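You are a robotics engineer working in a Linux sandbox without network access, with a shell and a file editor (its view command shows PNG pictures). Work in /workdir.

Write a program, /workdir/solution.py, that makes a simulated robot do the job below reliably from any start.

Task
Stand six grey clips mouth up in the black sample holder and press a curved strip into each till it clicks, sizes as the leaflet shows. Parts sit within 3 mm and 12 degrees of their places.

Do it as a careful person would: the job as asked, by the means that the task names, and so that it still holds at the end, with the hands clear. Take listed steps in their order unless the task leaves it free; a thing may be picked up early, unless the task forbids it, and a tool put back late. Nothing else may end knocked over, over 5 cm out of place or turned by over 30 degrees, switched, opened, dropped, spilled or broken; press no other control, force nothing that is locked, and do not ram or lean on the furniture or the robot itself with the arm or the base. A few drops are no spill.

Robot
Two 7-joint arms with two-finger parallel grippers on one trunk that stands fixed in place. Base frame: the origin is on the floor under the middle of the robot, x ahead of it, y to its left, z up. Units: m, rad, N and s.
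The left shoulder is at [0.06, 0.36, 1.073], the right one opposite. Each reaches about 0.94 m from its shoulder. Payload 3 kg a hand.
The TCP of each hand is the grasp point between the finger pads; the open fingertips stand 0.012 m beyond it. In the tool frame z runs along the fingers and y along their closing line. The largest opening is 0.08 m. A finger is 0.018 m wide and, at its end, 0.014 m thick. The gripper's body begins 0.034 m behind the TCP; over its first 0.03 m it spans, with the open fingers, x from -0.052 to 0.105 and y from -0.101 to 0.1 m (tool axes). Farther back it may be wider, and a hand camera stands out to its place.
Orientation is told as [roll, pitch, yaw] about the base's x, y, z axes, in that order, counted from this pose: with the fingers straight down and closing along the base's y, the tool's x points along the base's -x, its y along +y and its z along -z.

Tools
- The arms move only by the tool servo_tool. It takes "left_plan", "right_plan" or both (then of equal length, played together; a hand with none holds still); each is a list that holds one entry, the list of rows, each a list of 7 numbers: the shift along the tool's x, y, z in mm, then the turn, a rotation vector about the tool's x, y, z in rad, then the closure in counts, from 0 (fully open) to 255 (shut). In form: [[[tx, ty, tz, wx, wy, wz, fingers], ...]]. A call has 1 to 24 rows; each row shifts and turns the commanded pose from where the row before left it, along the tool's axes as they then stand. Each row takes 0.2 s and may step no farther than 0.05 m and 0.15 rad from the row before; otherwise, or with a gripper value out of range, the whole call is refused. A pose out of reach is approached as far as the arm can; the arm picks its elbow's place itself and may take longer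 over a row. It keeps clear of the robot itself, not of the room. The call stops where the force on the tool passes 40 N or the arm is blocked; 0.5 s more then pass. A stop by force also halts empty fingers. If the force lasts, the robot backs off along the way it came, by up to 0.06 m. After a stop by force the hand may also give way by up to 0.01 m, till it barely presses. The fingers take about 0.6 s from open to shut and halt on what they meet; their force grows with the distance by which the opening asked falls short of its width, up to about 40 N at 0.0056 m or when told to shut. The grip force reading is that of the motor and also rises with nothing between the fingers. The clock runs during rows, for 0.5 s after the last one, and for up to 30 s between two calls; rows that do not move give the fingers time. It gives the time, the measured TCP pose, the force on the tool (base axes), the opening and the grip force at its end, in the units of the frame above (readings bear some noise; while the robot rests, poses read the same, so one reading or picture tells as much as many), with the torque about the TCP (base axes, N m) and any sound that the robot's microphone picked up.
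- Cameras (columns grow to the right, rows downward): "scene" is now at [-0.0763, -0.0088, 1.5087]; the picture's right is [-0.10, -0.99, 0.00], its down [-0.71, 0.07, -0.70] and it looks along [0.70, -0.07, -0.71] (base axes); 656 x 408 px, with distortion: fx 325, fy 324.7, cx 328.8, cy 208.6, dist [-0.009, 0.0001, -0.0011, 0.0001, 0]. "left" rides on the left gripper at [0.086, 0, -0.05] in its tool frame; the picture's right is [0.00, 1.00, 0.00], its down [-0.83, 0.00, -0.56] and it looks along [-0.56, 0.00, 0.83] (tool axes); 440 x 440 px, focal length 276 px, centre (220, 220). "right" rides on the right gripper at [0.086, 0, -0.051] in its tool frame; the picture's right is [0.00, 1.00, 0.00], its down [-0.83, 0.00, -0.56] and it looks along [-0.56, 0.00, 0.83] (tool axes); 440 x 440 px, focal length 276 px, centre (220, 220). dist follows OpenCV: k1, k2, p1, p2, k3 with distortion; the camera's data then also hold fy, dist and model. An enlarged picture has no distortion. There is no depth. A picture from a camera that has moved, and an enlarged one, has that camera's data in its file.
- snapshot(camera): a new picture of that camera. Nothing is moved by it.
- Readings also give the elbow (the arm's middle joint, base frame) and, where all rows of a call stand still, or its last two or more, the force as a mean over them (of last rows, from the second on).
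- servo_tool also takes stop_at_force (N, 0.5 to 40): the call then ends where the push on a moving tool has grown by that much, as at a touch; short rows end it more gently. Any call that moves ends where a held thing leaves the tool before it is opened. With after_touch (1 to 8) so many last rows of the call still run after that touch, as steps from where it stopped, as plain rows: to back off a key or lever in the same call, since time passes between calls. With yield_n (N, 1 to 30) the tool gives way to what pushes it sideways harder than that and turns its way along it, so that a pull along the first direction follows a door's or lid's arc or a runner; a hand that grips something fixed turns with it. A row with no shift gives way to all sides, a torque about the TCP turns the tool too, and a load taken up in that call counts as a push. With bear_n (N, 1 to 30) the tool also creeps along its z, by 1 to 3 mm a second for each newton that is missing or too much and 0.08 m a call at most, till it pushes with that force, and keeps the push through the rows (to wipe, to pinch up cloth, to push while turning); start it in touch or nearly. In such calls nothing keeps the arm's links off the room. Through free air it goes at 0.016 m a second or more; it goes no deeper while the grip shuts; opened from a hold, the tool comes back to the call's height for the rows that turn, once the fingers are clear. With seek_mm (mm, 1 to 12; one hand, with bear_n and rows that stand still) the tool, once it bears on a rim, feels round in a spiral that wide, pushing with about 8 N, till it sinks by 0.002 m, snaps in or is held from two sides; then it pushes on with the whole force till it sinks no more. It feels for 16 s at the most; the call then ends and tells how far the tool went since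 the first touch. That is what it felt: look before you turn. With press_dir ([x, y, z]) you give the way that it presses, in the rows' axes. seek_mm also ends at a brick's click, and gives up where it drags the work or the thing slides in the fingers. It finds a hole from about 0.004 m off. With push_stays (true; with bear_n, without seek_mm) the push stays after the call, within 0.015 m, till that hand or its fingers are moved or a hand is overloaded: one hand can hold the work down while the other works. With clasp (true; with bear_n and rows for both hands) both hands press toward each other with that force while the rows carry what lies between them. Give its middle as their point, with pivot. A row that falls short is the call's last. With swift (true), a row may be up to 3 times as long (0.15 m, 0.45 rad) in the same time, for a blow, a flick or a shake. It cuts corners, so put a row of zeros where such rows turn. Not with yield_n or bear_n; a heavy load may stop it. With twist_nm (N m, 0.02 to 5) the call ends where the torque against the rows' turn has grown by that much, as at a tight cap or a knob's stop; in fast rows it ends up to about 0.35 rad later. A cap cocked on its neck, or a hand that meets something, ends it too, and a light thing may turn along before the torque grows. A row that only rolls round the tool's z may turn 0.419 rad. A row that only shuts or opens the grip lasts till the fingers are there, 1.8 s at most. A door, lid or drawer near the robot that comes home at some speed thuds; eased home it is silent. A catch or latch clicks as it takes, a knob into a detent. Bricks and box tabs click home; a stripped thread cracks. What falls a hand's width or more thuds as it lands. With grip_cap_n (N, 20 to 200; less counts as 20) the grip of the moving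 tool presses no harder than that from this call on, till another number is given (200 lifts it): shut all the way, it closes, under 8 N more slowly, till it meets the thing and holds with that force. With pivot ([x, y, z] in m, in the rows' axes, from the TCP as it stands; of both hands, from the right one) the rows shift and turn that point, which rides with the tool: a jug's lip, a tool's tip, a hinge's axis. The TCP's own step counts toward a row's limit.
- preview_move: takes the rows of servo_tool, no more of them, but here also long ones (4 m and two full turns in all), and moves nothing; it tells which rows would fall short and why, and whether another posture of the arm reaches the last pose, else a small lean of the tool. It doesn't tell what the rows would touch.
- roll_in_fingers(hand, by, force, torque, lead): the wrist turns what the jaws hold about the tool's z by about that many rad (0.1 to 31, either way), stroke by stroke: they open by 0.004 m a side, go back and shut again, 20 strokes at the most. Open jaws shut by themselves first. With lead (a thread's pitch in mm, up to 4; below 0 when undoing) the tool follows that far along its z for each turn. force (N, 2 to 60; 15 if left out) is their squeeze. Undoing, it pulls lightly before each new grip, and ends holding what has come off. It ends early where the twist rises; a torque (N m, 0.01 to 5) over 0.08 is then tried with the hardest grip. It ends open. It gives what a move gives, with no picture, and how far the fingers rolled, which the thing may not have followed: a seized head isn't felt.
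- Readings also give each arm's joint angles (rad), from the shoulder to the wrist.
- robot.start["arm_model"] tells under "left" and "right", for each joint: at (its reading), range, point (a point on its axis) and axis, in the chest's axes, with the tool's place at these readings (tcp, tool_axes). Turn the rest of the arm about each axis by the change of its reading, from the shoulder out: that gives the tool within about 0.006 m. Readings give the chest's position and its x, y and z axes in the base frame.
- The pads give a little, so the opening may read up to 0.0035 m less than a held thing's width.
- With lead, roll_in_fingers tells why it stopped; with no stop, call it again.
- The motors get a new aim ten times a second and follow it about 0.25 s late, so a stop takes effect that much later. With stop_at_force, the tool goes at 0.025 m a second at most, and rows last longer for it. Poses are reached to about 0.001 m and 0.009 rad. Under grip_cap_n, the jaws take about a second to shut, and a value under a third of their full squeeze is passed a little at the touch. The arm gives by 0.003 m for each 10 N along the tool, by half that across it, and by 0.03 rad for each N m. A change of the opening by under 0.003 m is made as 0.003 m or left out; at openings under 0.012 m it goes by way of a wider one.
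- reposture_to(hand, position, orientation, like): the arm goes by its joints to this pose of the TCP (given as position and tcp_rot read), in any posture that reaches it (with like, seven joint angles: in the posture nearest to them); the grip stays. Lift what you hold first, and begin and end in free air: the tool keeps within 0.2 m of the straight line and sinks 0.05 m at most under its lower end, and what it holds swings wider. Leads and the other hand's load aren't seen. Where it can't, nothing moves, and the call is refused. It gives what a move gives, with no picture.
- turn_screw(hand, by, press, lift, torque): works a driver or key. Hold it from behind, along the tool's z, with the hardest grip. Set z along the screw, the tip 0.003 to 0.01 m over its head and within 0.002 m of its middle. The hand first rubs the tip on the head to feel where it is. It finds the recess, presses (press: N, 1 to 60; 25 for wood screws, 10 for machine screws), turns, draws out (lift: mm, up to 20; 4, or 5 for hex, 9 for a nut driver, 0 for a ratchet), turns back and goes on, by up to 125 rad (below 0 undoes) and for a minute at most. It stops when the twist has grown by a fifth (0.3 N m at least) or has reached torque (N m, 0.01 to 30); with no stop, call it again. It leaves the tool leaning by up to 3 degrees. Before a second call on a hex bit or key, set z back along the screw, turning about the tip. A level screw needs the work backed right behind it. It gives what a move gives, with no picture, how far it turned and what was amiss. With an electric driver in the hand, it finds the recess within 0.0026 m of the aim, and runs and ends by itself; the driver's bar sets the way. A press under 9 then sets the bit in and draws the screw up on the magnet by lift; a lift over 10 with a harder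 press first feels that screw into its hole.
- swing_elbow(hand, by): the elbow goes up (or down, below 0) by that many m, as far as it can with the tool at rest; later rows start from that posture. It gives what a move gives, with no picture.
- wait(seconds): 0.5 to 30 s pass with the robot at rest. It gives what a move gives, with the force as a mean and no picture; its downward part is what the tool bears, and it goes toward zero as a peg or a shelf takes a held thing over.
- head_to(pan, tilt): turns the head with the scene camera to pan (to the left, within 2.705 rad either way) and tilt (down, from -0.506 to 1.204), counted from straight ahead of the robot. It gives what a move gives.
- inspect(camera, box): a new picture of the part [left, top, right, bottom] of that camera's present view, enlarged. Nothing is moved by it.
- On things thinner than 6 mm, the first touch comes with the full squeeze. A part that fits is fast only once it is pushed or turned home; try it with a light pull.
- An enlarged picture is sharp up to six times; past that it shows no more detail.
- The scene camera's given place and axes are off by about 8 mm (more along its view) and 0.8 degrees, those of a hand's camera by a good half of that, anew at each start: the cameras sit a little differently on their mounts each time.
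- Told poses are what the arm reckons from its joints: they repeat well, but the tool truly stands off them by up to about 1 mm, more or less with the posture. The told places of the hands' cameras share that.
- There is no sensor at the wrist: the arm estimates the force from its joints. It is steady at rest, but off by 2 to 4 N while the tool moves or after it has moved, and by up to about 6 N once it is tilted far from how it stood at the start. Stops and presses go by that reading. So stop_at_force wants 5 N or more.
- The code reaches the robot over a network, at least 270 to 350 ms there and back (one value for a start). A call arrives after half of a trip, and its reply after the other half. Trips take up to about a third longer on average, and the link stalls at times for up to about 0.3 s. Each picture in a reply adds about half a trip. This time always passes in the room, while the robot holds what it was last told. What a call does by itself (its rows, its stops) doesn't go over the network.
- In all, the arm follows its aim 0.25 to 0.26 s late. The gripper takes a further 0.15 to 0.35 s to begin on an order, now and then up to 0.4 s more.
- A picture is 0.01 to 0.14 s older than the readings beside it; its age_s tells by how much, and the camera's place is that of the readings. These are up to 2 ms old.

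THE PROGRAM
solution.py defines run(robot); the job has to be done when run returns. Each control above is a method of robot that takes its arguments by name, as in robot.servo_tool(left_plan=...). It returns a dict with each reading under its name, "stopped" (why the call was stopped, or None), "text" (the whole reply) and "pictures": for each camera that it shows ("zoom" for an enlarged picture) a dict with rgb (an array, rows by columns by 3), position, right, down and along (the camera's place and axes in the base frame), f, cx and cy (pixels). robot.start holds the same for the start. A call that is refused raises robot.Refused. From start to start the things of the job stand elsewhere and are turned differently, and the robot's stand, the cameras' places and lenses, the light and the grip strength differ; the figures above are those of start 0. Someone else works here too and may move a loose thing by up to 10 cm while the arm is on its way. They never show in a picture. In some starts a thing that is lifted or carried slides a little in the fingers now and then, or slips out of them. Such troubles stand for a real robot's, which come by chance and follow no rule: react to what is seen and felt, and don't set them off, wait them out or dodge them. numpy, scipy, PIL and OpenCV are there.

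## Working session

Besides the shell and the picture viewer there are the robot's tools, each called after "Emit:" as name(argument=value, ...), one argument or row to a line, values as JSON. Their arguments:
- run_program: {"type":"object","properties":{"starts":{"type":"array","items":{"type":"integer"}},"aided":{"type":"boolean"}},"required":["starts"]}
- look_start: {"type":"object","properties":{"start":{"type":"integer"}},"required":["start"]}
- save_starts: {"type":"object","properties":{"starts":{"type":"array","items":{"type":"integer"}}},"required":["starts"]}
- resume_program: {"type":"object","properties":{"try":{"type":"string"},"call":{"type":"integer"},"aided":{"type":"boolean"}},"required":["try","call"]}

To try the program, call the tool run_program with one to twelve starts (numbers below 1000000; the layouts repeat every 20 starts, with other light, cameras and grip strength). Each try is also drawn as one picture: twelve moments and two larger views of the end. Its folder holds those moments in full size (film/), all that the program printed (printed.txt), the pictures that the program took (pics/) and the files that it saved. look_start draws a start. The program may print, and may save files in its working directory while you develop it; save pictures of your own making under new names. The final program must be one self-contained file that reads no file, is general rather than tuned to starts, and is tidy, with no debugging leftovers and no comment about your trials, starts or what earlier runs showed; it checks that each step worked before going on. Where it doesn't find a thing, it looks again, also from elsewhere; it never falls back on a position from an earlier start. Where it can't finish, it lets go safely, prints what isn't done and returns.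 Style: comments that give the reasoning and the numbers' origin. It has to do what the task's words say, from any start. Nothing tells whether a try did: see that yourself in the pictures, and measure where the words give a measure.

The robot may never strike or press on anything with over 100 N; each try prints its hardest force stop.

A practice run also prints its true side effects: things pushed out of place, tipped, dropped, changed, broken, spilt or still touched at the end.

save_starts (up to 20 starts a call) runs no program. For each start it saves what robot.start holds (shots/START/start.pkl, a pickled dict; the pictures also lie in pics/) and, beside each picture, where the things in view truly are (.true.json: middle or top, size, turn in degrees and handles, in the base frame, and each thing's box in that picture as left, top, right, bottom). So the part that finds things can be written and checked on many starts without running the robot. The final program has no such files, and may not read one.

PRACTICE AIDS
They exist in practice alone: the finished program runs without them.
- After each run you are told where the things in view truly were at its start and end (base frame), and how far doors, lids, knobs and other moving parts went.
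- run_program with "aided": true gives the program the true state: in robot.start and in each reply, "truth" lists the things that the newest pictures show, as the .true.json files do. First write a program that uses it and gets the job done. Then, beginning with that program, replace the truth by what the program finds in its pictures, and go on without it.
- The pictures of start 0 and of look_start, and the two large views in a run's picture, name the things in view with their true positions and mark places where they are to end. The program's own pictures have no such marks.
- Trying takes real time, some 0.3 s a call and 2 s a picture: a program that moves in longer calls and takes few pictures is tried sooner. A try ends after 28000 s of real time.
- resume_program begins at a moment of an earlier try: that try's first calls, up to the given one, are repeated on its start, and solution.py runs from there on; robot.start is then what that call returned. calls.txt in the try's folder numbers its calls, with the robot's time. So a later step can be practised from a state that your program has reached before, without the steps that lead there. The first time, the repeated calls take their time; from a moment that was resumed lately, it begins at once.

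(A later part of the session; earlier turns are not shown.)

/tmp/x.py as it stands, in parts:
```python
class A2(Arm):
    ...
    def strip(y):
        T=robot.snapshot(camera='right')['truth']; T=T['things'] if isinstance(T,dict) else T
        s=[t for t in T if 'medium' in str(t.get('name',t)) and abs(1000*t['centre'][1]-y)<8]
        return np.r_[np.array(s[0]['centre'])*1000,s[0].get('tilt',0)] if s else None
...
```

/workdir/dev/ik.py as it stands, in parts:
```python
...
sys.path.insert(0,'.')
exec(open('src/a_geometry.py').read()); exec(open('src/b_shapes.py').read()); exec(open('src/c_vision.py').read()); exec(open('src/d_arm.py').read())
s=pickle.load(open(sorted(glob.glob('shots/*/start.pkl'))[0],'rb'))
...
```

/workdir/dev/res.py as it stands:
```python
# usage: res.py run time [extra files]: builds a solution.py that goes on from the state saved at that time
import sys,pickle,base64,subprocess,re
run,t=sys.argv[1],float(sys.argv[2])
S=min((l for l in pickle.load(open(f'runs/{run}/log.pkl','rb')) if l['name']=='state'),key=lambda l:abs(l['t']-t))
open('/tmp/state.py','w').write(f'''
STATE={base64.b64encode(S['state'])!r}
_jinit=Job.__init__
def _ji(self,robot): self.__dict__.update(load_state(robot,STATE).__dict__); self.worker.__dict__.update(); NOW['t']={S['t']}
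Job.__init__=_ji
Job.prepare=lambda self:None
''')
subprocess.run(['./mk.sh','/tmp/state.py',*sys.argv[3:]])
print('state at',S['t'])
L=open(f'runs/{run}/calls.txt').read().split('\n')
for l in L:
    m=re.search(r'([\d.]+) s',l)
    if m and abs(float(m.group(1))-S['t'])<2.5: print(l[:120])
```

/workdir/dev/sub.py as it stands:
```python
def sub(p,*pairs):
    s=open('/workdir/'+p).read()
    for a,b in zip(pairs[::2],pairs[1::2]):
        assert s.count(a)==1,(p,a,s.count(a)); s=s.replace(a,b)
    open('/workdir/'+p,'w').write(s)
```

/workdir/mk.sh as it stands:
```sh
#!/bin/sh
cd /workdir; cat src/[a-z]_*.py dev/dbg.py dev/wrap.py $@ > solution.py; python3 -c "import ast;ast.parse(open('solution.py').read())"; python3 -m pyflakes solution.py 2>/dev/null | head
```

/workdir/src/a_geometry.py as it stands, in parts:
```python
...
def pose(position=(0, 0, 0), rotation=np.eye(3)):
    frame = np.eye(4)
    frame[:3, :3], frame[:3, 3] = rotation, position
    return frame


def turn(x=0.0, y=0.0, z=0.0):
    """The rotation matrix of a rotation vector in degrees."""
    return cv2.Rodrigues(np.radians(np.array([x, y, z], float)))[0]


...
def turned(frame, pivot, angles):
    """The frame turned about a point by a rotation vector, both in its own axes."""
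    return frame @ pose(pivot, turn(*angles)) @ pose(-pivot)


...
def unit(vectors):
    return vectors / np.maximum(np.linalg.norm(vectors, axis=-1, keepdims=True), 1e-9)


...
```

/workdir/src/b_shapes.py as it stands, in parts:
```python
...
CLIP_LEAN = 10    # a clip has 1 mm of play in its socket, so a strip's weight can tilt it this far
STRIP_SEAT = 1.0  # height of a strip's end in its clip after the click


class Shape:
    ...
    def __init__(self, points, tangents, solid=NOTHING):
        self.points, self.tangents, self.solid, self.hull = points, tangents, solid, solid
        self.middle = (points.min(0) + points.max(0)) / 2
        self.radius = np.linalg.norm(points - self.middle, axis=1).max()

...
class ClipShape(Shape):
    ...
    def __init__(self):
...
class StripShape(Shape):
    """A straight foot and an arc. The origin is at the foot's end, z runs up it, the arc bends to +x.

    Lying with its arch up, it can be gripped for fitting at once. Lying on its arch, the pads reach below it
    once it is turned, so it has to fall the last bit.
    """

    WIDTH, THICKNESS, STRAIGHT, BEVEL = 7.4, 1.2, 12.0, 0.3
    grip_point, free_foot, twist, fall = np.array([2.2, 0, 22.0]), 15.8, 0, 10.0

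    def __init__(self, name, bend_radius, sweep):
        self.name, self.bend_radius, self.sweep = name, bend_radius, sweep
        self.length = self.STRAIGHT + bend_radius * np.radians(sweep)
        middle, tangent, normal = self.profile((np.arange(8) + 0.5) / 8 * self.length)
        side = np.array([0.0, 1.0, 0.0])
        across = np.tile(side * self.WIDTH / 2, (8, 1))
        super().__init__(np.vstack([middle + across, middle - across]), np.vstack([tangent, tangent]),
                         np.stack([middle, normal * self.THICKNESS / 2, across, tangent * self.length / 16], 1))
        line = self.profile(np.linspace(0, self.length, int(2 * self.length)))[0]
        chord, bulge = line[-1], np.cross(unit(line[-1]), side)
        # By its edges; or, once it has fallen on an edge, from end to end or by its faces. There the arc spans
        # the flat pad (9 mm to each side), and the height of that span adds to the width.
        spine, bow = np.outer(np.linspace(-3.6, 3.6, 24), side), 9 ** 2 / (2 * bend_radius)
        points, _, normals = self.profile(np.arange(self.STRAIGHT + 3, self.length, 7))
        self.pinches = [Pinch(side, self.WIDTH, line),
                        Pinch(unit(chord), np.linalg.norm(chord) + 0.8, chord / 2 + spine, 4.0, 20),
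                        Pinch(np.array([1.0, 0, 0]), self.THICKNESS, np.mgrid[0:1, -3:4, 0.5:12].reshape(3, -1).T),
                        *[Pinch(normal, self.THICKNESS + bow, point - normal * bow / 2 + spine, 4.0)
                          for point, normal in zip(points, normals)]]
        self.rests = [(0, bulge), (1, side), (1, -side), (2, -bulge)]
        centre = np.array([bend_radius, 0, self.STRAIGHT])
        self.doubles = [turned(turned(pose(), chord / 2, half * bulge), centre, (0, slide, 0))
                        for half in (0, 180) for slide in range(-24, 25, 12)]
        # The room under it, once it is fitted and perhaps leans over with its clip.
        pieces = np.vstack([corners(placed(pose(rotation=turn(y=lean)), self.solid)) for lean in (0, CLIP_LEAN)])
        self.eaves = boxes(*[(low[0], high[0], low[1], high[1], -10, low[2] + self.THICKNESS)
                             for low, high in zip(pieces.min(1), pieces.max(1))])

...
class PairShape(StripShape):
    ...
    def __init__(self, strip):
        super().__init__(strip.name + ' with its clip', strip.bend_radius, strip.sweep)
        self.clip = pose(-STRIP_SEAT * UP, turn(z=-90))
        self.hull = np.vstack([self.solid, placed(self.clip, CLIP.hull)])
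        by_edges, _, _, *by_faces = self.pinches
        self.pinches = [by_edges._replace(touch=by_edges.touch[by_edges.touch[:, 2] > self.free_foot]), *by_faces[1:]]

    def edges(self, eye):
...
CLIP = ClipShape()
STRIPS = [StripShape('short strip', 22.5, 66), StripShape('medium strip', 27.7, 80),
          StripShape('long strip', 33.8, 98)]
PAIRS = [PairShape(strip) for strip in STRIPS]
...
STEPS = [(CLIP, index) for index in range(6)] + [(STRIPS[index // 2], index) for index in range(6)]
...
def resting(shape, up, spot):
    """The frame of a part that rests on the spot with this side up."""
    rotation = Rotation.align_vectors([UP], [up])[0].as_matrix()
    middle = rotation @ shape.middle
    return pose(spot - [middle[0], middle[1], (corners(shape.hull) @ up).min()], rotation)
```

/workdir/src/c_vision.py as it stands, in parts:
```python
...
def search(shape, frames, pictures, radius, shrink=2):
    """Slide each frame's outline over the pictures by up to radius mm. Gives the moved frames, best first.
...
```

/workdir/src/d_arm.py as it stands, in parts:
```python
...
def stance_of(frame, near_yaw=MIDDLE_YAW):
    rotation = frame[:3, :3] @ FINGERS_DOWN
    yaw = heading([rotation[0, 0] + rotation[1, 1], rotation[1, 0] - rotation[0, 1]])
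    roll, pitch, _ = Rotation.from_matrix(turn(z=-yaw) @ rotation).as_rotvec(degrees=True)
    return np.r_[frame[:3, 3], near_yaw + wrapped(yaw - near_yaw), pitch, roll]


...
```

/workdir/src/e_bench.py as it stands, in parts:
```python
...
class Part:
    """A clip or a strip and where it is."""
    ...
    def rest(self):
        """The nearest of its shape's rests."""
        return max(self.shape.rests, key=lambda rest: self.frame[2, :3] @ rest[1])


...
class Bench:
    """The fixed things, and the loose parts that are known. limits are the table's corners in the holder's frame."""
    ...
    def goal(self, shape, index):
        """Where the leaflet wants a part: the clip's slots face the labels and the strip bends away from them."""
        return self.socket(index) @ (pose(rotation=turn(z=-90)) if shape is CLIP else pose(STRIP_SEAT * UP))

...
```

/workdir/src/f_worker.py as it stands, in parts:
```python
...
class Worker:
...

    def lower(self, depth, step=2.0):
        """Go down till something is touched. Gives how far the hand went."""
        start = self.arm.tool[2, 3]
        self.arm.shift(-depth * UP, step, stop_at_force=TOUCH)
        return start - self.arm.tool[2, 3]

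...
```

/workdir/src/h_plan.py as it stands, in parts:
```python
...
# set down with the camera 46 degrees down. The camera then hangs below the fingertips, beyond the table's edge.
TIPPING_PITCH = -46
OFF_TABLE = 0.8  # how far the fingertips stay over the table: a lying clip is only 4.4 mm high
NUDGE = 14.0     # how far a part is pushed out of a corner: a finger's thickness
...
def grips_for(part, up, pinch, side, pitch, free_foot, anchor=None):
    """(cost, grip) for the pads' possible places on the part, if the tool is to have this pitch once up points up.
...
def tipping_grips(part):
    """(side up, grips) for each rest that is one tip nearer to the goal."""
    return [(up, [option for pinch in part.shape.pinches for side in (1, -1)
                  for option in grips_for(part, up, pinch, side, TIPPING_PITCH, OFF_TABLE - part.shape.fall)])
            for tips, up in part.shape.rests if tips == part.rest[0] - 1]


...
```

```bash
cd /workdir; for s in 128 127; do echo "=== $s"; grep -E "INJECT|== STEP|SETBACK|examine|read_row|NONE|nudge|ABORT|passed|STOP.*(40|force on the tool p)" runs/069_start$s/out.txt | awk '/INJECT/{f=1} f' | cut -c1-165; done | head -170
```

```text
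=== 128
 360.4 INJECT spoil 0 3 0 6
 366.0 == STEP short strip 1
 410.8 INJECT spoil 1 -60 0 25
 421.8 read_row -> ['s', None] (1.2s)
 428.8 read_row -> [None] (0.6s)
 428.8 == STEP short strip with its clip 1
 443.3 examine -> [510.47 -36.14 744.17] => short strip with its clip at [508.47 -44.6  757.23] up=[ 0.02 -0.    1.  ] yaw=-0 q=0.86/357 rival 0 n=2 lean (38.6s)
 508.8 == STEP medium strip 2
 542.8 INJECT spoil 2 0 0 3
 548.0 == STEP medium strip 3
 560.7 SETBACK the right arm was stopped: stopped in row 6 (right hand): the held thing left the tool; the commanded pose is now the measured one q 0.97
 563.5 == STEP medium strip 3
 569.3 read_row -> [None, None, None, None] (1.8s)
 584.7 examine -> [ 600.37 -140.24  744.17] => medium strip at [ 605.76 -144.63  742.87] up=[0. 1. 0.] yaw=-19 q=0.84/137 rival 48 n=2 (7.2s)
 624.6 == STEP medium strip 3
 631.1 read_row -> [None, None, None, None] (3.1s)
 647.9 examine -> [ 498.01 -259.03  744.17] => medium strip at [ 490.42 -257.27  742.87] up=[-0.  1.  0.] yaw=120 q=0.79/110 rival 0 n=2 (4.3s)
 672.9 SETBACK the right arm was stopped: stopped in row 14 (right hand): the held thing left the tool; the commanded pose is now the measured one q 0.86
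 675.7 == STEP medium strip 3
 682.8 read_row -> [None, None, None, None] (2.7s)
 699.5 examine -> [ 470.73 -291.27  744.17] => medium strip at [ 470.78 -291.16  748.41] up=[ 0.76  0.   -0.65] yaw=19 q=0.95/184 rival 87 n=2 (5.2s)
 738.4 == STEP medium strip 3
 745.9 read_row -> [None, None, None, None] (1.8s)
 761.8 examine -> [ 491.76 -287.33  744.17] => medium strip at [ 491.71 -284.55  748.25] up=[ 0.97 -0.   -0.24] yaw=89 q=0.89/160 rival 95 n=2 (4.7s)
 792.7 == STEP medium strip 3
 800.0 read_row -> [None, None, None, None] (1.8s)
 815.6 examine -> [ 492.84 -284.02  744.17] => medium strip at [ 492.67 -281.44  748.23] up=[ 0.97 -0.   -0.25] yaw=88 q=0.88/152 rival 90 n=2 (4.9s)
 846.5 == STEP medium strip 3
 853.9 read_row -> [None, None, None, None] (1.8s)
 869.4 examine -> [ 492.23 -281.61  744.17] => medium strip at [ 491.23 -280.34  748.43] up=[ 0.75 -0.   -0.66] yaw=90 q=0.95/184 rival 89 n=2 (3.5s)
 890.7 SETBACK the medium strip has slipped q 1.0
 893.5 == STEP medium strip 3
 904.4 read_row -> [None, None, None, None] (1.8s)
 920.1 examine -> [ 494.13 -258.73  744.17] => medium strip at [ 495.11 -257.31  748.21] up=[ 0.97  0.01 -0.25] yaw=65 q=0.91/167 rival 115 n=2 (3.5s)
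 953.6 == STEP medium strip 3
 960.9 read_row -> [None, None, None, None] (1.7s)
 976.5 examine -> [ 493.09 -261.33  744.17] => medium strip at [ 493.56 -259.86  748.16] up=[ 0.96 -0.01 -0.27] yaw=87 q=0.86/144 rival 85 n=2 (2.4s)
1005.5 == STEP medium strip 3
1012.8 read_row -> [None, None, None, None] (1.7s)
1028.6 examine -> [ 491.95 -259.76  744.17] => medium strip at [ 492.01 -258.02  748.21] up=[ 0.97 -0.01 -0.26] yaw=88 q=0.87/148 rival 92 n=2 (2.4s)
1056.7 == STEP medium strip 3
1064.1 read_row -> [None, None, None, None] (1.6s)
1079.4 examine -> [ 491.14 -259.41  744.17] => medium strip at [ 491.29 -257.54  748.23] up=[ 0.97 -0.01 -0.25] yaw=88 q=0.86/142 rival 90 n=2 (2.1s)
1107.0 == STEP medium strip 3
1114.3 read_row -> [None, None, None, None] (1.5s)
1129.6 examine -> [ 491.72 -261.1   744.17] => medium strip at [ 491.9  -258.85  748.22] up=[ 0.97 -0.   -0.25] yaw=89 q=0.87/149 rival 98 n=2 (2.1s)
1158.1 == STEP medium strip 3
1165.5 read_row -> [None, None, None, None] (1.5s)
1180.8 examine -> [ 490.69 -261.87  744.17] => medium strip at [ 490.69 -259.87  748.25] up=[ 0.97 -0.01 -0.24] yaw=89 q=0.90/163 rival 107 n=2 (3.1s)
1209.2 == STEP medium strip 3
1217.0 read_row -> [None, None, None, None] (1.5s)
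1232.1 examine -> [ 491.37 -255.38  744.17] => medium strip at [ 490.56 -255.02  748.4 ] up=[ 0.76 -0.   -0.66] yaw=90 q=0.95/184 rival 69 n=2 (3.2s)
1260.7 == STEP medium strip 3
1267.9 read_row -> [None, None, None, None] (1.7s)
1283.7 examine -> [ 491.18 -260.76  744.17] => medium strip at [ 491.13 -258.59  748.24] up=[ 0.97 -0.   -0.25] yaw=89 q=0.87/150 rival 98 n=2 (3.7s)
1312.7 == STEP medium strip 3
1320.4 read_row -> [None, None, None, None] (1.7s)
1335.7 examine -> [ 492.   -256.14  744.17] => medium strip at [ 490.91 -256.01  748.41] up=[ 0.75 -0.   -0.66] yaw=91 q=0.94/181 rival 57 n=2 (2.2s)
1357.5 SETBACK the right arm was stopped: stopped in row 15 (right hand): the held thing left the tool; the commanded pose is now the measured one q 0.99
1360.3 == STEP medium strip 3
1368.0 read_row -> [None, None, None, None] (1.6s)
1383.5 examine -> [ 439.09 -148.29  744.17] => medium strip at [ 438.47 -149.12  748.41] up=[ 0.76  0.   -0.66] yaw=52 q=0.95/187 rival 77 n=2 (2.2s)
1423.6 == STEP medium strip 3
1431.3 read_row -> [None, None, None, None] (2.4s)
1447.7 examine -> [ 492.74 -260.89  744.17] => medium strip at [ 492.58 -258.87  748.27] up=[ 0.97 -0.01 -0.24] yaw=91 q=0.90/161 rival 94 n=2 (5.1s)
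1480.2 == STEP medium strip 3
1487.7 read_row -> [None, None, None, None] (1.8s)
1503.3 examine -> [ 491.69 -256.98  744.17] => medium strip at [ 490.95 -256.44  748.4 ] up=[ 0.76 -0.   -0.65] yaw=90 q=0.95/187 rival 57 n=2 (5.6s)
1528.4 SETBACK the medium strip has slipped q 1.0
1538.5 SETBACK the medium strip has slipped q 1.0
1546.6 == STEP medium strip 3
1552.9 read_row -> [None, None, None, None] (2.8s)
1570.4 examine -> [ 483.35 -248.89  744.17] => medium strip at [ 483.43 -248.55  748.36] up=[ 0.97 -0.02 -0.23] yaw=-110 q=0.84/136 rival 81 n=2 (3.7s)
1601.8 == STEP medium strip 3
1609.2 read_row -> [None, None, None, None] (2.3s)
1625.4 examine -> [ 490.65 -261.42  744.17] => medium strip at [ 489.98 -260.75  748.4 ] up=[ 0.76 -0.   -0.65] yaw=89 q=0.96/189 rival 64 n=2 (6.0s)
1653.6 SETBACK the right arm was stopped: stopped in row 23 (right hand): the held thing left the tool; the commanded pose is now the measured one q 1.0
1656.4 == STEP medium strip 3
1663.2 read_row -> [None, None, None, None] (1.9s)
1679.3 examine -> [429.48 -46.96 744.17] => medium strip at [430.22 -48.67 748.21] up=[ 0.97 -0.01 -0.26] yaw=85 q=0.87/148 rival 86 n=2 (4.0s)
1713.4 == STEP medium strip 3
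1719.9 read_row -> [None, None, None, None] (2.1s)
1736.4 examine -> [491.57  41.88 744.17] => medium strip at [492.47  41.74 748.31] up=[ 0.97 -0.01 -0.23] yaw=149 q=0.91/165 rival 65 n=2 (5.1s)
1767.9 == STEP medium strip 3
1774.4 read_row -> [None, None, None, None] (2.7s)
1791.5 examine -> [489.72  43.93 744.17] => medium strip at [491.84  43.83 748.32] up=[ 0.77  0.01 -0.64] yaw=152 q=0.93/178 rival 69 n=2 (3.1s)
1824.0 == STEP medium strip 3
1830.5 read_row -> [None, None, None, None] (2.0s)
1848.4 examine -> [442.95  42.72 744.17] => medium strip at [445.02  41.81 748.29] up=[ 0.78 -0.01 -0.63] yaw=109 q=0.91/168 rival 85 n=2 (4.0s)
1869.9 SETBACK the right arm was stopped: stopped in row 15 (right hand): the held thing left the tool; the commanded pose is now the measured one q 0.98
1874.4 SETBACK the medium strip has slipped q 0.98
1876.0 == STEP medium strip 3
1884.8 read_row -> [None, None, None, None] (1.9s)
1900.9 examine -> [506.22  39.9  744.17] => medium strip at [506.26  41.28 741.64] up=[-0.86 -0.    0.5 ] yaw=111 q=0.90/162 rival 58 n=2 (6.0s)
1950.1 INJECT spoil 3 -4 0 7
1955.2 == STEP long strip 4
1992.8 INJECT spoil 4 1 0 3.5
1998.4 == STEP long strip 5
2040.8 INJECT spoil 5 42 -10 14
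2053.6 read_row -> [None, 's', 'm', 'l', 's', 'm'] (3.0s)
2064.8 read_row -> [None] (0.7s)
2064.8 == STEP long strip with its clip 5
2078.1 examine -> [ 635.61 -201.56  744.17] => long strip with its clip at [ 644.14 -202.01  744.67] up=[-0.76  0.    0.65] yaw=0 q=0.93/564 rival 0 n=2 (9.4s)
2119.1 == STEP long strip with its clip 5
2131.7 examine -> [ 508.22 -285.32  744.17] => long strip with its clip at [ 514.87 -284.03  744.67] up=[-0.76  0.    0.65] yaw=0 q=0.92/563 rival 0 n=2 (11.4s)
2190.2 read_row -> ['s', 'm', 'l', 's', 'm', 'l'] (5.0s)
=== 127
 380.3 INJECT spoil 0 3 0 6
 391.5 read_row -> [None] (0.5s)
 397.9 read_row -> [None] (0.7s)
 397.9 == STEP short strip with its clip 0
 413.2 examine -> [ 632.35 -106.23  745.16] => short strip with its clip at [ 637.16 -108.5   746.12] up=[-0.99  0.01  0.13] yaw=3 q=0.79/298 rival 0 n=2 (4.7s)
 445.1 == STEP short strip with its clip 0
 460.3 examine -> [514.83 -53.   745.16] => short strip with its clip at [519.23 -53.86 743.8 ] up=[-0.93 -0.    0.38] yaw=-0 q=0.83/353 rival 0 n=2 (7.1s)
 513.7 == STEP short strip 1
 560.9 INJECT spoil 1 -60 0 25
 573.0 read_row -> [None, 's'] (1.0s)
 580.2 read_row -> [None] (0.5s)
 580.2 == STEP short strip with its clip 1
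 595.3 examine -> [ 559.34 -137.8   745.16] => short strip with its clip at [ 557.81 -145.61  758.21] up=[0.01 0.   1.  ] yaw=-0 q=0.85/337 rival 0 n=2 lean (35.7s)
 663.6 == STEP medium strip 2
 705.6 INJECT spoil 2 0 0 3
 711.5 == STEP medium strip 3
 757.1 INJECT spoil 3 -4 0 7
 762.9 == STEP long strip 4
 803.7 INJECT spoil 4 1 0 3.5
 809.6 == STEP long strip 5
 856.4 INJECT spoil 5 42 -10 14
 870.8 read_row -> [None, 'm', 'l', 'm', 's', 's'] (2.8s)
 882.0 read_row -> [None] (0.5s)
 882.0 == STEP long strip with its clip 5
 896.9 examine -> [ 675.31 -261.57  745.16] => long strip with its clip at [ 675.86 -259.8   754.69] up=[ 0.95 -0.01 -0.32] yaw=43 q=0.86/403 rival 0 n=2 lean (42.1s
 962.4 == STEP long strip with its clip 5
 976.8 examine -> [ 680.53 -374.83  745.16] => long strip with its clip at [ 671.35 -376.56  754.7 ] up=[ 0.95  0.   -0.31] yaw=-177 q=0.83/388 rival 0 n=2 (7.7s)
1019.2 == STEP long strip with its clip 5
1033.4 examine -> [ 508.11 -342.01  745.16] => long strip with its clip at [ 491.29 -322.53  746.36] up=[ 0.01  1.   -0.09] yaw=179 q=0.87/397 rival 0 n=2 (11.4s)
1066.3 STOP right [ 548.9 -340.8  757.1] [ 1.6 -0.6  0.3]  the force on the tool changed by as much as was asked; the comma
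1073.3 == STEP long strip with its clip 5
1087.1 examine -> [ 563.69 -345.07  745.16] => long strip with its clip at [ 539.34 -353.79  746.26] up=[ 0.01  0.99 -0.1 ] yaw=-111 q=0.80/301 rival 0 n=2 lean (35.
1140.2 == STEP long strip with its clip 5
1154.2 examine -> [ 567.   -344.03  745.16] => long strip with its clip at [ 544.04 -356.27  746.2 ] up=[-0.01  1.   -0.1 ] yaw=-102 q=0.83/331 rival 0 n=2 (9.3s)
1181.1 STOP right [ 551.2 -340.7  755.9] [ 1.3 -0.5 -0.9]  the force on the tool changed by as much as was asked; the comma
1187.8 == STEP long strip with its clip 5
1201.9 examine -> [ 567.3  -344.18  745.16] => long strip with its clip at [ 542.85 -354.01  746.2 ] up=[-0.01  0.99 -0.1 ] yaw=-109 q=0.81/307 rival 0 n=2 (4.9s)
1224.5 STOP right [ 549.6 -340.6  756.6] [ 0.8 -0.3  0.9]  the force on the tool changed by as much as was asked; the comma
1231.2 == STEP long strip with its clip 5
1245.2 examine -> [ 565.37 -344.59  745.16] => long strip with its clip at [ 540.63 -353.63  746.06] up=[-0.    0.99 -0.1 ] yaw=-111 q=0.83/338 rival 0 n=2 (6.3s)
1276.1 == STEP long strip with its clip 5
1290.0 examine -> [ 569.12 -344.59  745.16] => long strip with its clip at [ 544.62 -353.85  746.22] up=[ 0.   1.  -0.1] yaw=-110 q=0.80/302 rival 0 n=2 (9.5s)
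1318.0 STOP right [ 551.7 -340.3  755.5] [-1.   0.7 -1. ]  the force on the tool changed by as much as was asked; the comma
1324.7 == STEP long strip with its clip 5
1338.7 examine -> [ 567.29 -344.9   745.16] => long strip with its clip at [ 541.85 -354.39  746.17] up=[-0.    1.   -0.09] yaw=-110 q=0.80/293 rival 0 n=2 (5.3s)
1368.6 == STEP long strip with its clip 5
1382.9 examine -> [ 566.93 -342.65  745.16] => long strip with its clip at [ 542.41 -351.95  746.1 ] up=[-0.   1.  -0.1] yaw=-109 q=0.80/304 rival 0 n=2 (8.3s)
1411.4 STOP right [ 551.3 -340.1  755.5] [-0.9  0.1 -1. ]  the force on the tool changed by as much as was asked; the comma
1418.1 == STEP long strip with its clip 5
1432.1 examine -> [ 566.1  -343.51  745.16] => long strip with its clip at [ 541.91 -353.13  746.14] up=[-0.01  0.99 -0.1 ] yaw=-109 q=0.79/290 rival 0 n=2 (7.5s)
1458.4 STOP right [ 550.9 -340.1  756.1] [-1.2  2.4 -1.4]  the force on the tool changed by as much as was asked; the comma
1465.0 == STEP long strip with its clip 5
1479.2 examine -> [ 567.12 -343.29  745.16] => long strip with its clip at [ 542.73 -352.68  746.07] up=[-0.    0.99 -0.1 ] yaw=-110 q=0.81/307 rival 0 n=2 (8.0s)
1505.4 STOP right [ 550.3 -340.9  755.9] [-0.2  0.7 -0.6]  the force on the tool changed by as much as was asked; the comma
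1512.3 == STEP long strip with its clip 5
1526.3 examine -> [ 565.36 -344.23  745.16] => long strip with its clip at [ 540.54 -354.04  746.07] up=[-0.01  1.   -0.1 ] yaw=-109 q=0.82/323 rival 0 n=2 (6.2s)
1558.9 == STEP long strip with its clip 5
1573.3 examine -> [ 566.59 -344.02  745.16] => long strip with its clip at [ 541.99 -352.72  746.05] up=[-0.    0.99 -0.1 ] yaw=-111 q=0.82/320 rival 0 n=2 (6.0s)
1597.4 STOP right [ 552.3 -340.1  756.4] [-0.1 -0.5 -2.4]  the force on the tool changed by as much as was asked; the comma
1604.0 == STEP long strip with its clip 5
1618.2 examine -> [ 567.97 -343.84  745.16] => long strip with its clip at [ 542.86 -353.59  746.11] up=[-0.    1.   -0.09] yaw=-109 q=0.80/298 rival 0 n=2 (5.1s)
1644.6 STOP right [ 550.3 -340.6  756.4] [-0.5 -1.2 -0.4]  the force on the tool changed by as much as was asked; the comma
```

```bash
cd /workdir; awk '$1>=584 && $1<=850' runs/069_start128/out.txt | grep -v "grey_patches\|read_r\|align\|== STEP\|carry\|swing_elbow" | cut -c1-230; grep -n "STOP" runs/069_start127/out.txt | grep -v "changed by as much\|sank and\|STOPPED" | cut -c1-200
```

```text
 584.7 examine -> [ 600.37 -140.24  744.17] => medium strip at [ 605.76 -144.63  742.87] up=[0. 1. 0.] yaw=-19 q=0.84/137 rival 48 n=2 (7.2s)
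 584.7 next_move -> medium strip at [ 605.76 -144.63  742.87] up=[0. 1. 0.] yaw=-19 slack 1.5: w=1.2 pick [ 603.   -122.25  753.64 -109.03   15.      0.  ] to [ 479.62 -274.66  753.64   29.94   15.      0.  ] (1.8s)
 606.5 lower -> 15.2/15.9 F=[-2.1 -0.1  2.3] (0.0s)
 609.1 pick -> q=0.93 [ 609.7  -145.    742.87] w=0.3 dev [-0.41  0.   -0.82  0.   -0.24  0.  ] j [0.499, 0.639, -0.065, 2.07, 0.742, 0.335, 1.639] (0.1s)
 618.1 STOP right [ 479.9 -274.   754.4] [ 0.1 -0.1 -0.3]  the force on the tool changed by as much as was asked; the comma
 618.1 lower -> 12.6/20.0 F=[ 0.1 -0.1 -0.3] foot [-80.29 -84.75  -4.22] (0.0s)
 647.9 examine -> [ 498.01 -259.03  744.17] => medium strip at [ 490.42 -257.27  742.87] up=[-0.  1.  0.] yaw=120 q=0.79/110 rival 0 n=2 (4.3s)
 647.9 next_move -> medium strip at [ 490.42 -257.27  742.87] up=[-0.  1.  0.] yaw=120 slack 1.5: w=46.262107009226895 pick [ 491.35 -258.12  753.36  -29.7    44.     -0.  ] to [ 457.97 -300.93  742.87  -30.06  -46.      0.  ] (2.
 665.5 STOP right [ 491.9 -257.1  755.4] [ 0.6 -0.9  1.9]  the force on the tool changed by as much as was asked; the comma
 665.5 lower -> 14.6/16.6 F=[ 0.6 -0.9  1.9] (0.0s)
 668.5 pick -> q=0.86 [ 490.83 -256.53  742.87] w=45.1 dev [ 1.51  0.   -1.37 -0.    0.05  0.  ] j [-0.099, 0.625, 0.185, 2.073, 0.323, 1.129, 0.354] (0.1s)
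 672.9 STOP right [ 456.6 -299.9  767.2] [-3.8  0.1 -0.4] : the held thing left the tool; the commanded pose is now the mea
 672.9 SETBACK the right arm was stopped: stopped in row 14 (right hand): the held thing left the tool; the commanded pose is now the measured one q 0.86
 699.5 examine -> [ 470.73 -291.27  744.17] => medium strip at [ 470.78 -291.16  748.41] up=[ 0.76  0.   -0.65] yaw=19 q=0.95/184 rival 87 n=2 (5.2s)
 699.5 next_move -> medium strip at [ 470.78 -291.16  748.41] up=[ 0.76  0.   -0.65] yaw=19 slack 3.0: w=7.4 pick [ 461.45 -294.37  755.09  199.11  -10.58    0.26] to [ 492.2  -291.89  752.55  -90.06    0.      0.  ] (1.7s)
 716.8 lower -> 16.0/15.9 F=[-1.8 -0.4 -0.1] (0.0s)
 719.5 pick -> q=0.97 [ 474.19 -292.42  748.41] w=6.6 dev [-0.28  0.   -0.21  0.    0.07  0.  ] j [-0.082, 0.37, 0.202, 2.536, -0.272, 0.431, -3.101] (0.1s)
 731.7 STOP right [ 492.5 -292.1  753. ] [-2.7 -1.4 -0.8]  the force on the tool changed by as much as was asked; the comma
 731.7 lower -> 11.7/20.0 F=[-2.7 -1.4 -0.8] foot [ -66.65 -114.05    2.81] (0.0s)
 761.8 examine -> [ 491.76 -287.33  744.17] => medium strip at [ 491.71 -284.55  748.25] up=[ 0.97 -0.   -0.24] yaw=89 q=0.89/160 rival 95 n=2 (4.7s)
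 761.8 next_move -> medium strip at [ 491.71 -284.55  748.25] up=[ 0.97 -0.   -0.24] yaw=89 slack 3.0: w=7.4 pick [ 491.78 -274.28  756.19  -90.25   16.19   -0.27] to [ 492.22 -268.89  752.55  -90.06    0.      0.  ] (1.4s)
 778.8 lower -> 16.7/16.4 F=[-1.9 -1.3 -1.2] (0.0s)
 781.8 pick -> q=0.72 [ 494.42 -284.81  748.25] w=6.6 dev [ 0.46  0.    0.32  0.   -0.2   0.  ] j [0.394, 0.408, -0.159, 2.471, 1.068, 0.377, 0.801] (0.1s)
 785.8 STOP right [ 493.  -267.5  753.1] [-1.8  0.2  0.6]  the force on the tool changed by as much as was asked; the comma
 785.8 lower -> 11.2/20.0 F=[-1.8  0.2  0.6] foot [ -66.03 -113.17    3.3 ] (0.0s)
 815.6 examine -> [ 492.84 -284.02  744.17] => medium strip at [ 492.67 -281.44  748.23] up=[ 0.97 -0.   -0.25] yaw=88 q=0.88/152 rival 90 n=2 (4.9s)
 815.6 next_move -> medium strip at [ 492.67 -281.44  748.23] up=[ 0.97 -0.   -0.25] yaw=88 slack 3.0: w=7.4 pick [ 492.84 -271.14  756.12  -90.77   15.89   -0.23] to [ 492.22 -268.89  752.55  -90.06    0.      0.  ] (1.4s)
 832.9 lower -> 16.8/16.7 F=[-1.5 -0.3 -0.9] (0.0s)
 835.6 pick -> q=0.68 [ 495.11 -282.05  748.23] w=6.6 dev [ 0.56  0.    0.11  0.   -0.06  0.  ] j [0.147, 0.396, 0.087, 2.496, 0.965, 0.284, 0.857] (0.1s)
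 839.8 STOP right [ 492.8 -268.3  753.1] [-0.8  0.2 -0.4]  the force on the tool changed by as much as was asked; the comma
 839.8 lower -> 11.6/20.0 F=[-0.8  0.2 -0.4] foot [ -66.31 -114.07    3.11] (0.0s)
83: 270.4 STOP right [ 592.9 -254.   768.2] [ 1.7 -0.2 -4.1]  the force on the tool passed its limit at 40 N (the readings are
```

```bash
cd /workdir; python3 - <<'EOF'
import glob,re
for f in sorted(glob.glob('runs/0[4-9]*/out.txt')):
    L=open(f).read().split('\n')
    for i,l in enumerate(L):
        m=re.search(r'next_move -> (\w+) strip at .*up=\[(.*?)\].* w=([\d.]+) pick \[(.*?)\]',l)
        if m and float(m.group(3))>20:
            res='';pk='';lo=''
            for k in L[i+1:i+40]:
                if 'next_move' in k: break
                if 'lower ->' in k and not lo: lo=k.split('-> ')[1].split()[0]
                if 'pick ->' in k: pk=re.search(r'w=[\d.]+ dev \[.*?\]',k).group(0)
                if 'SETBACK' in k and not res: res='FAIL '+k.split('SETBACK')[1][-95:-45] if 'row' in k else 'FAIL '+k.split('SETBACK')[1][:40]
                if 'examine' in k and 'up=' in k: res+=' -> '+re.search(r'up=\[.*?\]',k).group(0)
            print(f[5:17],l.split()[0],m.group(1)[0],re.sub(' +',' ',m.group(2)),'| %.1f'%float(m.group(3)),[round(float(v)) for v in m.group(4).split()[3:]],lo,re.sub(' +',' ',pk),re.sub(' +',' ',res).replace('(right hand): the held thing',''))
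EOF
```

```text
049_start72/ 774.9 l 0. 1. 0. | 60.4 [-20, 44, 0] 14.8/16.2 w=59.1 dev [ 0.68 0. -1.33 0. -0.11 -0. ] 
050_start72/ 858.1 l 0. 1. 0. | 60.4 [-20, 44, 0] 15.1/16.5 w=59.1 dev [ 0.73 0. -1.29 -0. 0.24 -0. ] 
051_start99/ 814.5 m  0.86 0. -0.5  | 46.3 [0, 44, 0] 15.1/16.2  FAIL the medium strip has slipped q 0.92 -> up=[ 0.76 -0. -0.66]
051_start99/ 888.5 m  0.86 0. -0.5  | 46.3 [0, 44, 0] 15.1/16.2  FAIL the medium strip does not come up q 0.8
052_start99/ 814.5 m  0.86 0. -0.5  | 46.3 [0, 44, 0] 16.7/16.0  FAIL the medium strip has slipped q 0.93 -> up=[ 0.76 0. -0.65]
052_start99/ 857.6 m  0.76 0. -0.65 | 46.3 [149, 44, 12] 15.8/16.5  FAIL the medium strip has slipped q 1.0 -> up=[ 0.78 0.01 -0.62]
052_start99/ 918.1 m  0.78 0.01 -0.62 | 46.3 [-3, 44, 9] 15.1/15.7 w=45.2 dev [ 0.62 0. -0.4 0. -0.42 0. ] FAIL 15  left the tool; the -> up=[ 0.76 -0. -0.65]
052_start99/ 1004.6 m  0.86 0. -0.5  | 46.3 [60, 44, 0]   FAIL the right arm does not get to its place -> up=[ 0.98 0. -0.22]
052_start99/ 1090.3 m  0.86 0. -0.5  | 46.3 [60, 44, 0] 16.1/16.6 w=44.4 dev [ 0.03 0. -0.68 0. -0.35 0. ] 
052_start99/ 1123.0 m 0. 1. 0. | 46.3 [0, 44, 0] 15.4/16.5 w=44.9 dev [ 0.58 0. -0.93 -0. 0.08 0. ] 
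052_start99/ 1193.3 m -0. -1. -0. | 46.3 [171, 44, 0] 14.8/15.9 w=45.2 dev [ 0.89 0. -0.63 0. -0.25 -0. ] FAIL 6  left the tool; the -> up=[-0. -1. -0.]
052_start99/ 1245.0 m -0. -1. -0. | 46.3 [134, 44, 0] 15.0/15.9 w=45.2 dev [ 0.61 -0. -0.61 -0. 0.05 -0. ] 
054_start103 922.9 l  0.5 0.67 -0.55 | 60.4 [-4, -27, -6]   FAIL the long strip is no longer where it wa -> up=[ 0.66 -0.69 -0.28]
069_start128 647.9 m -0. 1. 0. | 46.3 [-30, 44, 0] 14.6/16.6 w=45.1 dev [ 1.51 0. -1.37 -0. 0.05 0. ] FAIL 4  left the tool; the -> up=[ 0.76 0. -0.65]
069_start128 869.4 m  0.75 -0. -0.66 | 46.3 [185, 43, 12] 14.0/15.5  FAIL the medium strip has slipped q 1.0 -> up=[ 0.97 0.01 -0.25]
069_start128 1335.7 m  0.75 -0. -0.66 | 46.3 [186, 43, 12] 15.4/16.7 w=44.8 dev [ 0.79 -0. -1.11 -0. 0.12 -0. ] FAIL 5  left the tool; the -> up=[ 0.76 0. -0.66]
069_start128 1503.3 m  0.76 -0. -0.65 | 46.3 [184, 43, 12] 15.1/16.2  FAIL the medium strip has slipped q 1.0 -> up=[ 0.97 -0.02 -0.23]
069_start128 1625.4 m  0.76 -0. -0.65 | 46.3 [184, 43, 12] 15.8/16.5 w=45.1 dev [ 0.47 0. -0.35 -0. -0.09 -0. ] FAIL 23  left the tool; the -> up=[ 0.97 -0.01 -0.26]
069_start128 1791.5 m  0.77 0.01 -0.64 | 46.3 [58, 43, -10] 15.8/16.4 w=45.1 dev [-0.02 0. -0.59 0. -0.14 0. ]  -> up=[ 0.78 -0.01 -0.63]
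069_start128 1848.4 m  0.78 -0.01 -0.63 | 46.3 [16, 44, -10] 15.9/16.0 w=45.1 dev [ 0.36 0. 0.05 0. -0.19 -0. ] FAIL 5  left the tool; the -> up=[-0.86 -0. 0.5 ]
```

```bash
cd /workdir; sed -n 76,92p runs/069_start127/out.txt | cut -c1-260; grep -h "passed its limit" runs/*/out.txt | cut -c1-100 | head
```

```text
 245.4 seen_fitted -> True clip 3 q=0.81 [-0.04 -0.15  0.   -0.22  0.17  0.15] (0.0s)
 245.4 == STEP clip 4
 245.4 next_move -> clip at [549.22 -56.09 747.11] up=[ 0. -0.  1.] yaw=74 slack 0.0: w=14.4 pick [549.22 -56.09 760.41 164.32   0.    -0.  ] to GOAL (0.0s)
 256.1 align -> [-0.13  0.59 -0.29] (0.0s)
 258.0 lower -> 16.8/16.3 F=[ 0.7 -1.4  0.5] (0.0s)
 261.0 pick -> q=0.89 [547.99 -56.49 747.11] w=13.4 dev [-0.28  0.    0.21  0.    0.12  0.  ] j [-0.079, 0.728, 0.602, 2.049, -0.737, 0.592, -1.822] (0.1s)
 261.0 carry clip tip height 38 legs [3, 1]
 270.4 STOP right [ 592.9 -254.   768.2] [ 1.7 -0.2 -4.1]  the force on the tool passed its limit at 40 N (the readings are
 270.4 lower -> 11.5/22.0 F=[ 1.7 -0.2 -4.1] foot [-16.51  -0.18   0.  ] (0.0s)
 271.5 feel_foot moved by [0. 0. 0. 0. 0. 0.] free fit  q 0.89 F [ 1.3 -0.3 -1.4] w 13.4
 271.5 carry clip tip height 36 legs [3, 1]
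 274.3 hover moved by [ 0.04 -3.9   0.05  0.22  0.23  0.16] free fit [-0.02  0.77 -0.64] q 0.89 F [ 0.   1.3 -1.5] w 13.4
 276.1 align -> [ 0.15 -0.3   0.25] (0.0s)
 277.9 STOP right [ 613.3 -253.6  772.8] [-0.2  1.3 -1.3]  the force on the tool changed by as much as was asked; the comma
 277.9 lower -> 2.9/13.6 F=[-0.2  1.3 -1.3] foot [-0.05  0.    4.65] (0.0s)
 286.2 STOP right [ 612.3 -254.7  768.3] [2.2 0.2 0. ]  it sank and bears again, or is held from two sides; the commande
 286.2 SEEK  foot [-0.97 -0.95  0.13] F [2.2 0.2 0. ] stance [-1.13 -1.04 -4.5  -0.16 -0.46  0.23] |  ['stopped', 'text', 'time', 'the right tool went since the first touch', 'chest position', 'chest axes', 'head pan, tilt', 'stops so far', 'stopped in row 2 (
 247.4 STOP right [ 710.8 -181.7  767.6] [0.8 0.2 1.5]  the force on the tool passed its limit at 40
 138.1 STOP right [659.6 -59.6 768.8] [ 1.3 -1.1  0. ]  the force on the tool passed its limit at 40
 377.6 STOP right [ 608.7 -189.5  768.2] [-0.8  0.3  1.8]  the force on the tool passed its limit at
 292.3 STOP right [ 608.2 -118.1  767.9] [0.4 0.8 1.7]  the force on the tool passed its limit at 40
 198.0 STOP right [545.6 -11.6 768.2] [-0.3  0.1  0. ]  the force on the tool passed its limit at 40
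 198.4 STOP right [608.4 -45.7 768.3] [-0.8  0.1  1.6]  the force on the tool passed its limit at 40
 349.9 STOP right [ 609.6 -189.3  768.2] [-0.1  0.7  1.1]  the force on the tool passed its limit at
 671.0 STOP right [ 660.3 -203.4  768.4] [0.6 0.3 1. ]  the force on the tool passed its limit at 40
 276.4 STOP right [ 644.4 -169.1  767.6] [-0.8 -0.1  1.4]  the force on the tool passed its limit at
 342.3 STOP right [ 561.8 -153.5  768.5] [ 0.7 -0.7  0.2]  the force on the tool passed its limit at
```

```bash
cd /workdir; cat > /tmp/e.py <<'EOF'
from sub import sub
sub('src/b_shapes.py',
'''    Lying with its arch up, it can be gripped for fitting at once. Lying on its arch, the pads reach below it
    once it is turned, so it has to fall the last bit.
    """
''','''    Lying with its arch up, it can be gripped for fitting at once. From an edge it is tipped onto that rest; the pads
    then reach below it, so it has to fall the last bit. On its arch it rocks and can't be held from end to end,
    so it is stood on one end, a little past its balance, and left to topple. The heel is its lowest outer corner.
    """
''',
'''    def __init__(self, name, bend_radius, sweep):
''','''    def __init__(self, name, bend_radius, sweep, heel=(0, 0, 0)):
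''',
'''        chord, bulge = line[-1], np.cross(unit(line[-1]), side)
''','''        chord = line[-1] - heel
        midway, bulge = heel + chord / 2, np.cross(unit(chord), side)
''',
'''np.linalg.norm(chord) + 0.8, chord / 2 + spine, 4.0, 20),''','''np.linalg.norm(chord) + 0.8, midway + spine, 4.0, 20),''',
'''        centre = np.array([bend_radius, 0, self.STRAIGHT])
        self.doubles = [turned(turned(pose(), chord / 2, half * bulge), centre, (0, slide, 0))
''','''        # For each end: the side up with which it topples over that end, and a point to hold, near the other end.
        self.topples = [(turn(y=sign * OVERBALANCE) @ unit(line.mean(0) - end), hold)
                        for sign, end, hold in ((-1, heel, line[-14]), (1, line[-1], line[14]))]
        centre = np.array([bend_radius, 0, self.STRAIGHT])
        self.doubles = [turned(turned(pose(), midway, half * bulge), centre, (0, slide, 0))
''',
'''STRIP_SEAT = 1.0  # height of a strip's end in its clip after the click
''','''STRIP_SEAT = 1.0  # height of a strip's end in its clip after the click
OVERBALANCE = 12  # degrees; three times the error of a strip's seen pose
''',
'''        super().__init__(strip.name + ' with its clip', strip.bend_radius, strip.sweep)
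''','''        heel = (-CLIP.size[1] / 2, 0, -STRIP_SEAT)
        super().__init__(strip.name + ' with its clip', strip.bend_radius, strip.sweep, heel)
''',
'''        by_edges, _, _, *by_faces = self.pinches
        self.pinches = [by_edges._replace(touch=by_edges.touch[by_edges.touch[:, 2] > self.free_foot]), *by_faces[1:]]
''','''        by_edges, by_ends, _, _, *by_faces = self.pinches
        free = by_edges.touch[:, 2] > self.free_foot
        self.pinches = [by_edges._replace(touch=by_edges.touch[free]), by_ends, *by_faces]
''')
sub('src/h_plan.py',
'''TIPPING_PITCH = -46
''','''# A strip that is to topple over its end needs up to a third of a turn; it is held high enough for that.
TIPPING_PITCH, TOPPLING_PITCHES = -46, range(-52, -77, -6)
''',
'''    """(side up, grips) for each rest that is one tip nearer to the goal."""
    return [(up, [option for pinch in part.shape.pinches for side in (1, -1)
                  for option in grips_for(part, up, pinch, side, TIPPING_PITCH, OFF_TABLE - part.shape.fall)])
            for tips, up in part.shape.rests if tips == part.rest[0] - 1]
''','''    """(side up, grips) for each rest that is one tip nearer to the goal; for a strip on its arch, for each end."""
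    shape = part.shape
    if shape is not CLIP and part.rest[0] == 2:
        return [(up, [option for side in (1, -1) for pitch in TOPPLING_PITCHES
                      for option in grips_for(part, up, shape.pinches[0], side, pitch, OFF_TABLE, hold)])
                for up, hold in shape.topples]
    return [(up, [option for pinch in shape.pinches for side in (1, -1)
                  for option in grips_for(part, up, pinch, side, TIPPING_PITCH, OFF_TABLE - shape.fall)])
            for tips, up in shape.rests if tips == part.rest[0] - 1]
''')
sub('src/f_worker.py',
'''    def lower(self, depth, step=2.0):
        """Go down till something is touched. Gives how far the hand went."""
''','''    def lower(self, depth, step=1.2):
        """Go down till something is touched; slowly, as a rigid touch is hard. Gives how far the hand went."""
''')
EOF
cd dev; PYTHONPATH=. python3 /tmp/e.py; cd ..; cat src/[a-z]_*.py > /tmp/sol.py; cat > /tmp/t.py <<'EOF'
exec(open('/tmp/sol.py').read())
np.set_printoptions(suppress=True,precision=1,linewidth=200)
phi=lambda u:np.degrees(np.arctan2(-u[2],u[0]))
for s in STRIPS+PAIRS:
    print(s.name,'rest',phi(s.rests[3][1]).round(),'topples',[(phi(u).round(),h) for u,h in s.topples])
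    for a in (5,13,22,33,41,49,55):
        up=np.array([np.cos(np.radians(a)),0,-np.sin(np.radians(a))])
        p=Part(s,resting(s,up,np.zeros(3))); out=[]
        for u,opts in tipping_grips(p):
            if opts:
                c,g=min(opts,key=lambda o:o[0]); pl=resting(s,u,np.zeros(3))@g.tool
                out.append((len(opts),round(c,1),stance_of(p.frame@g.tool)[[2,4]],stance_of(pl)[[2,4]]))
            else: out.append(None)
        print('  ',a,p.rest[0],out)
EOF
python3 /tmp/t.py | sed 's/np.float64//g; s/array//g'
```

```text
short strip rest 22.0 topples [((-92.0), ([ 7.7,  0. , 29. ])), ((137.0), ([0. , 0. , 7.2]))]
   5 2 [(536, (24.7), ([14.1, 44.8]), ([ 25.1, -52. ])), None]
   13 2 [(210, (26.0), ([13.9, 46.8]), ([ 24.3, -58. ])), (8, (32.8), ([13.8, 47.8]), ([ 24., -76.]))]
   22 2 [(40, (28.9), ([13.9, 43.8]), ([ 25., -70.])), (69, (28.6), ([14.2, 44.8]), ([ 24.5, -70. ]))]
   33 2 [None, (400, (25.0), ([14.1, 45.8]), ([ 22.9, -58. ]))]
   41 2 [None, (889, (23.7), ([13.9, 43.8]), ([ 29.7, -52. ]))]
   49 2 [None, (1316, (23.2), ([14.4, 35.8]), ([ 27.9, -52. ]))]
   55 2 [None, (1671, (23.2), ([16.2, 29.8]), ([ 28.7, -52. ]))]
medium strip rest 30.0 topples [((-87.0), ([16.6,  0. , 37.4])), ((148.0), ([0. , 0. , 7.1]))]
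   5 2 [(1708, (23.3), ([16.9, 39.8]), ([ 39.7, -52. ])), None]
   13 2 [(1247, (23.4), ([14.2, 47.8]), ([ 38.9, -52. ])), None]
   22 2 [(436, (25.0), ([13.9, 44.8]), ([ 37.6, -64. ])), None]
   33 2 [(60, (27.3), ([13.9, 43.8]), ([ 32.8, -76. ])), (241, (25.5), ([13.8, 44.7]), ([ 34.6, -70. ]))]
   41 2 [None, (653, (24.3), ([14.2, 42.7]), ([ 37.5, -64. ]))]
   49 2 [None, (1578, (23.2), ([15.5, 46.7]), ([ 38.2, -52. ]))]
   55 2 [None, (1941, (23.2), ([18.3, 40.7]), ([ 38.2, -52. ]))]
long strip rest 40.0 topples [((-80.0), ([31.9,  0. , 45.7])), ((161.0), ([0. , 0. , 7.1]))]
   5 2 [(2307, (23.1), ([30.4, 33.2]), ([ 51.1, -52. ])), None]
   13 2 [(2306, (23.1), ([25.8, 41.2]), ([ 51.1, -52. ])), None]
   22 2 [(1722, (23.7), ([21.4, 44.2]), ([ 51.4, -58. ])), None]
   33 2 [(650, (24.8), ([16.2, 43.2]), ([ 51.4, -70. ])), None]
   41 2 [(233, (25.4), ([14.1, 45.2]), ([ 49.2, -76. ])), (276, (25.1), ([14. , 44.2]), ([ 49.7, -76. ]))]
   49 2 [None, (758, (24.6), ([17.8, 42.2]), ([ 49.9, -70. ]))]
   55 2 [None, (1308, (24.1), ([21. , 42.2]), ([ 50.1, -64. ]))]
short strip with its clip rest 25.0 topples [((-86.0), ([ 7.7,  0. , 29. ])), ((137.0), ([0. , 0. , 7.2]))]
   5 2 [(777, (24.3), ([14.6, 39.1]), ([ 29., -52.])), None]
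   13 2 [(407, (24.8), ([13.8, 47.1]), ([ 27.4, -52. ])), None]
   22 2 [(62, (28.4), ([14. , 44.1]), ([ 27.9, -64. ])), None]
   33 2 [(4, (33.8), ([13.9, 43.1]), ([ 27.5, -76. ])), None]
   41 2 [None, (5, (34.5), ([14.2, 43.8]), ([ 17.5, -52. ]))]
   49 2 [None, (29, (32.6), ([14.2, 35.8]), ([ 17.9, -52. ]))]
   55 2 [None, (109, (30.7), ([14.7, 29.8]), ([ 16.2, -52. ]))]
medium strip with its clip rest 32.0 topples [((-83.0), ([16.6,  0. , 37.4])), ((148.0), ([0. , 0. , 7.1]))]
   5 2 [(1925, (23.3), ([18.4, 35.6]), ([ 41.9, -52. ])), None]
   13 2 [(1395, (23.3), ([14.4, 43.6]), ([ 41.9, -52. ])), None]
   22 2 [(582, (24.6), ([13.7, 46.6]), ([ 37.4, -58. ])), None]
   33 2 [(115, (26.9), ([13.9, 45.6]), ([ 35.7, -70. ])), (2, (37.1), ([13.9, 44.7]), ([ 25.7, -70. ]))]
   41 2 [(24, (29.8), ([14.2, 47.6]), ([ 35.7, -76. ])), (22, (33.2), ([14.3, 42.7]), ([ 25.8, -64. ]))]
   49 2 [None, (105, (30.7), ([14.2, 46.7]), ([ 28.3, -52. ]))]
   55 2 [None, (215, (30.5), ([14.7, 40.7]), ([ 29.9, -52. ]))]
long strip with its clip rest 41.0 topples [((-77.0), ([31.9,  0. , 45.7])), ((161.0), ([0. , 0. , 7.1]))]
   5 2 [(2294, (23.2), ([32.4, 30.3]), ([ 54., -52.])), None]
   13 2 [(2294, (23.2), ([27.1, 38.3]), ([ 54., -52.])), None]
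   22 2 [(2141, (23.2), ([21.3, 47.3]), ([ 54., -52.])), None]
   33 2 [(965, (24.3), ([16.1, 46.3]), ([ 54.1, -64. ])), None]
   41 2 [(227, (25.3), ([14. , 42.3]), ([ 52.9, -76. ])), (17, (33.1), ([14.3, 44.2]), ([ 39., -76.]))]
   49 2 [None, (73, (31.9), ([14.3, 42.2]), ([ 43.3, -70. ]))]
   55 2 [None, (170, (31.7), ([14.5, 36.2]), ([ 47.1, -70. ]))]
```

```bash
cd /workdir; cat > /tmp/d.py <<'EOF'
Bench.steps=STEPS
MAX_SETBACKS,MAX_TIME=20,3500
DROPS={('strip',0):(-60,40,40,0,-40),('strip',1):(-50,-60,42,60,-42),('strip',2):(-70,0,42,-50,-42),('strip',3):(-60,-90,42,0,-44),('strip',4):(-60,60,44,90,-44),('strip',5):(-60,-40,44,-20,-44)}
EOF
grep -m1 "STEP short strip 0" runs/069_start128/out.txt; python3 dev/res.py 069_start128 $(grep -m1 "STEP short strip 0" runs/069_start128/out.txt | awk '{print $1}') dev/x_drop.py /tmp/d.py
```

```text
 320.1 == STEP short strip 0
state at 320.1
241 318.7 s servo_tool
242 320.1 s servo_tool
243 320.4 s inspect
244 320.9 s preview_move
245 321.2 s preview_move
```

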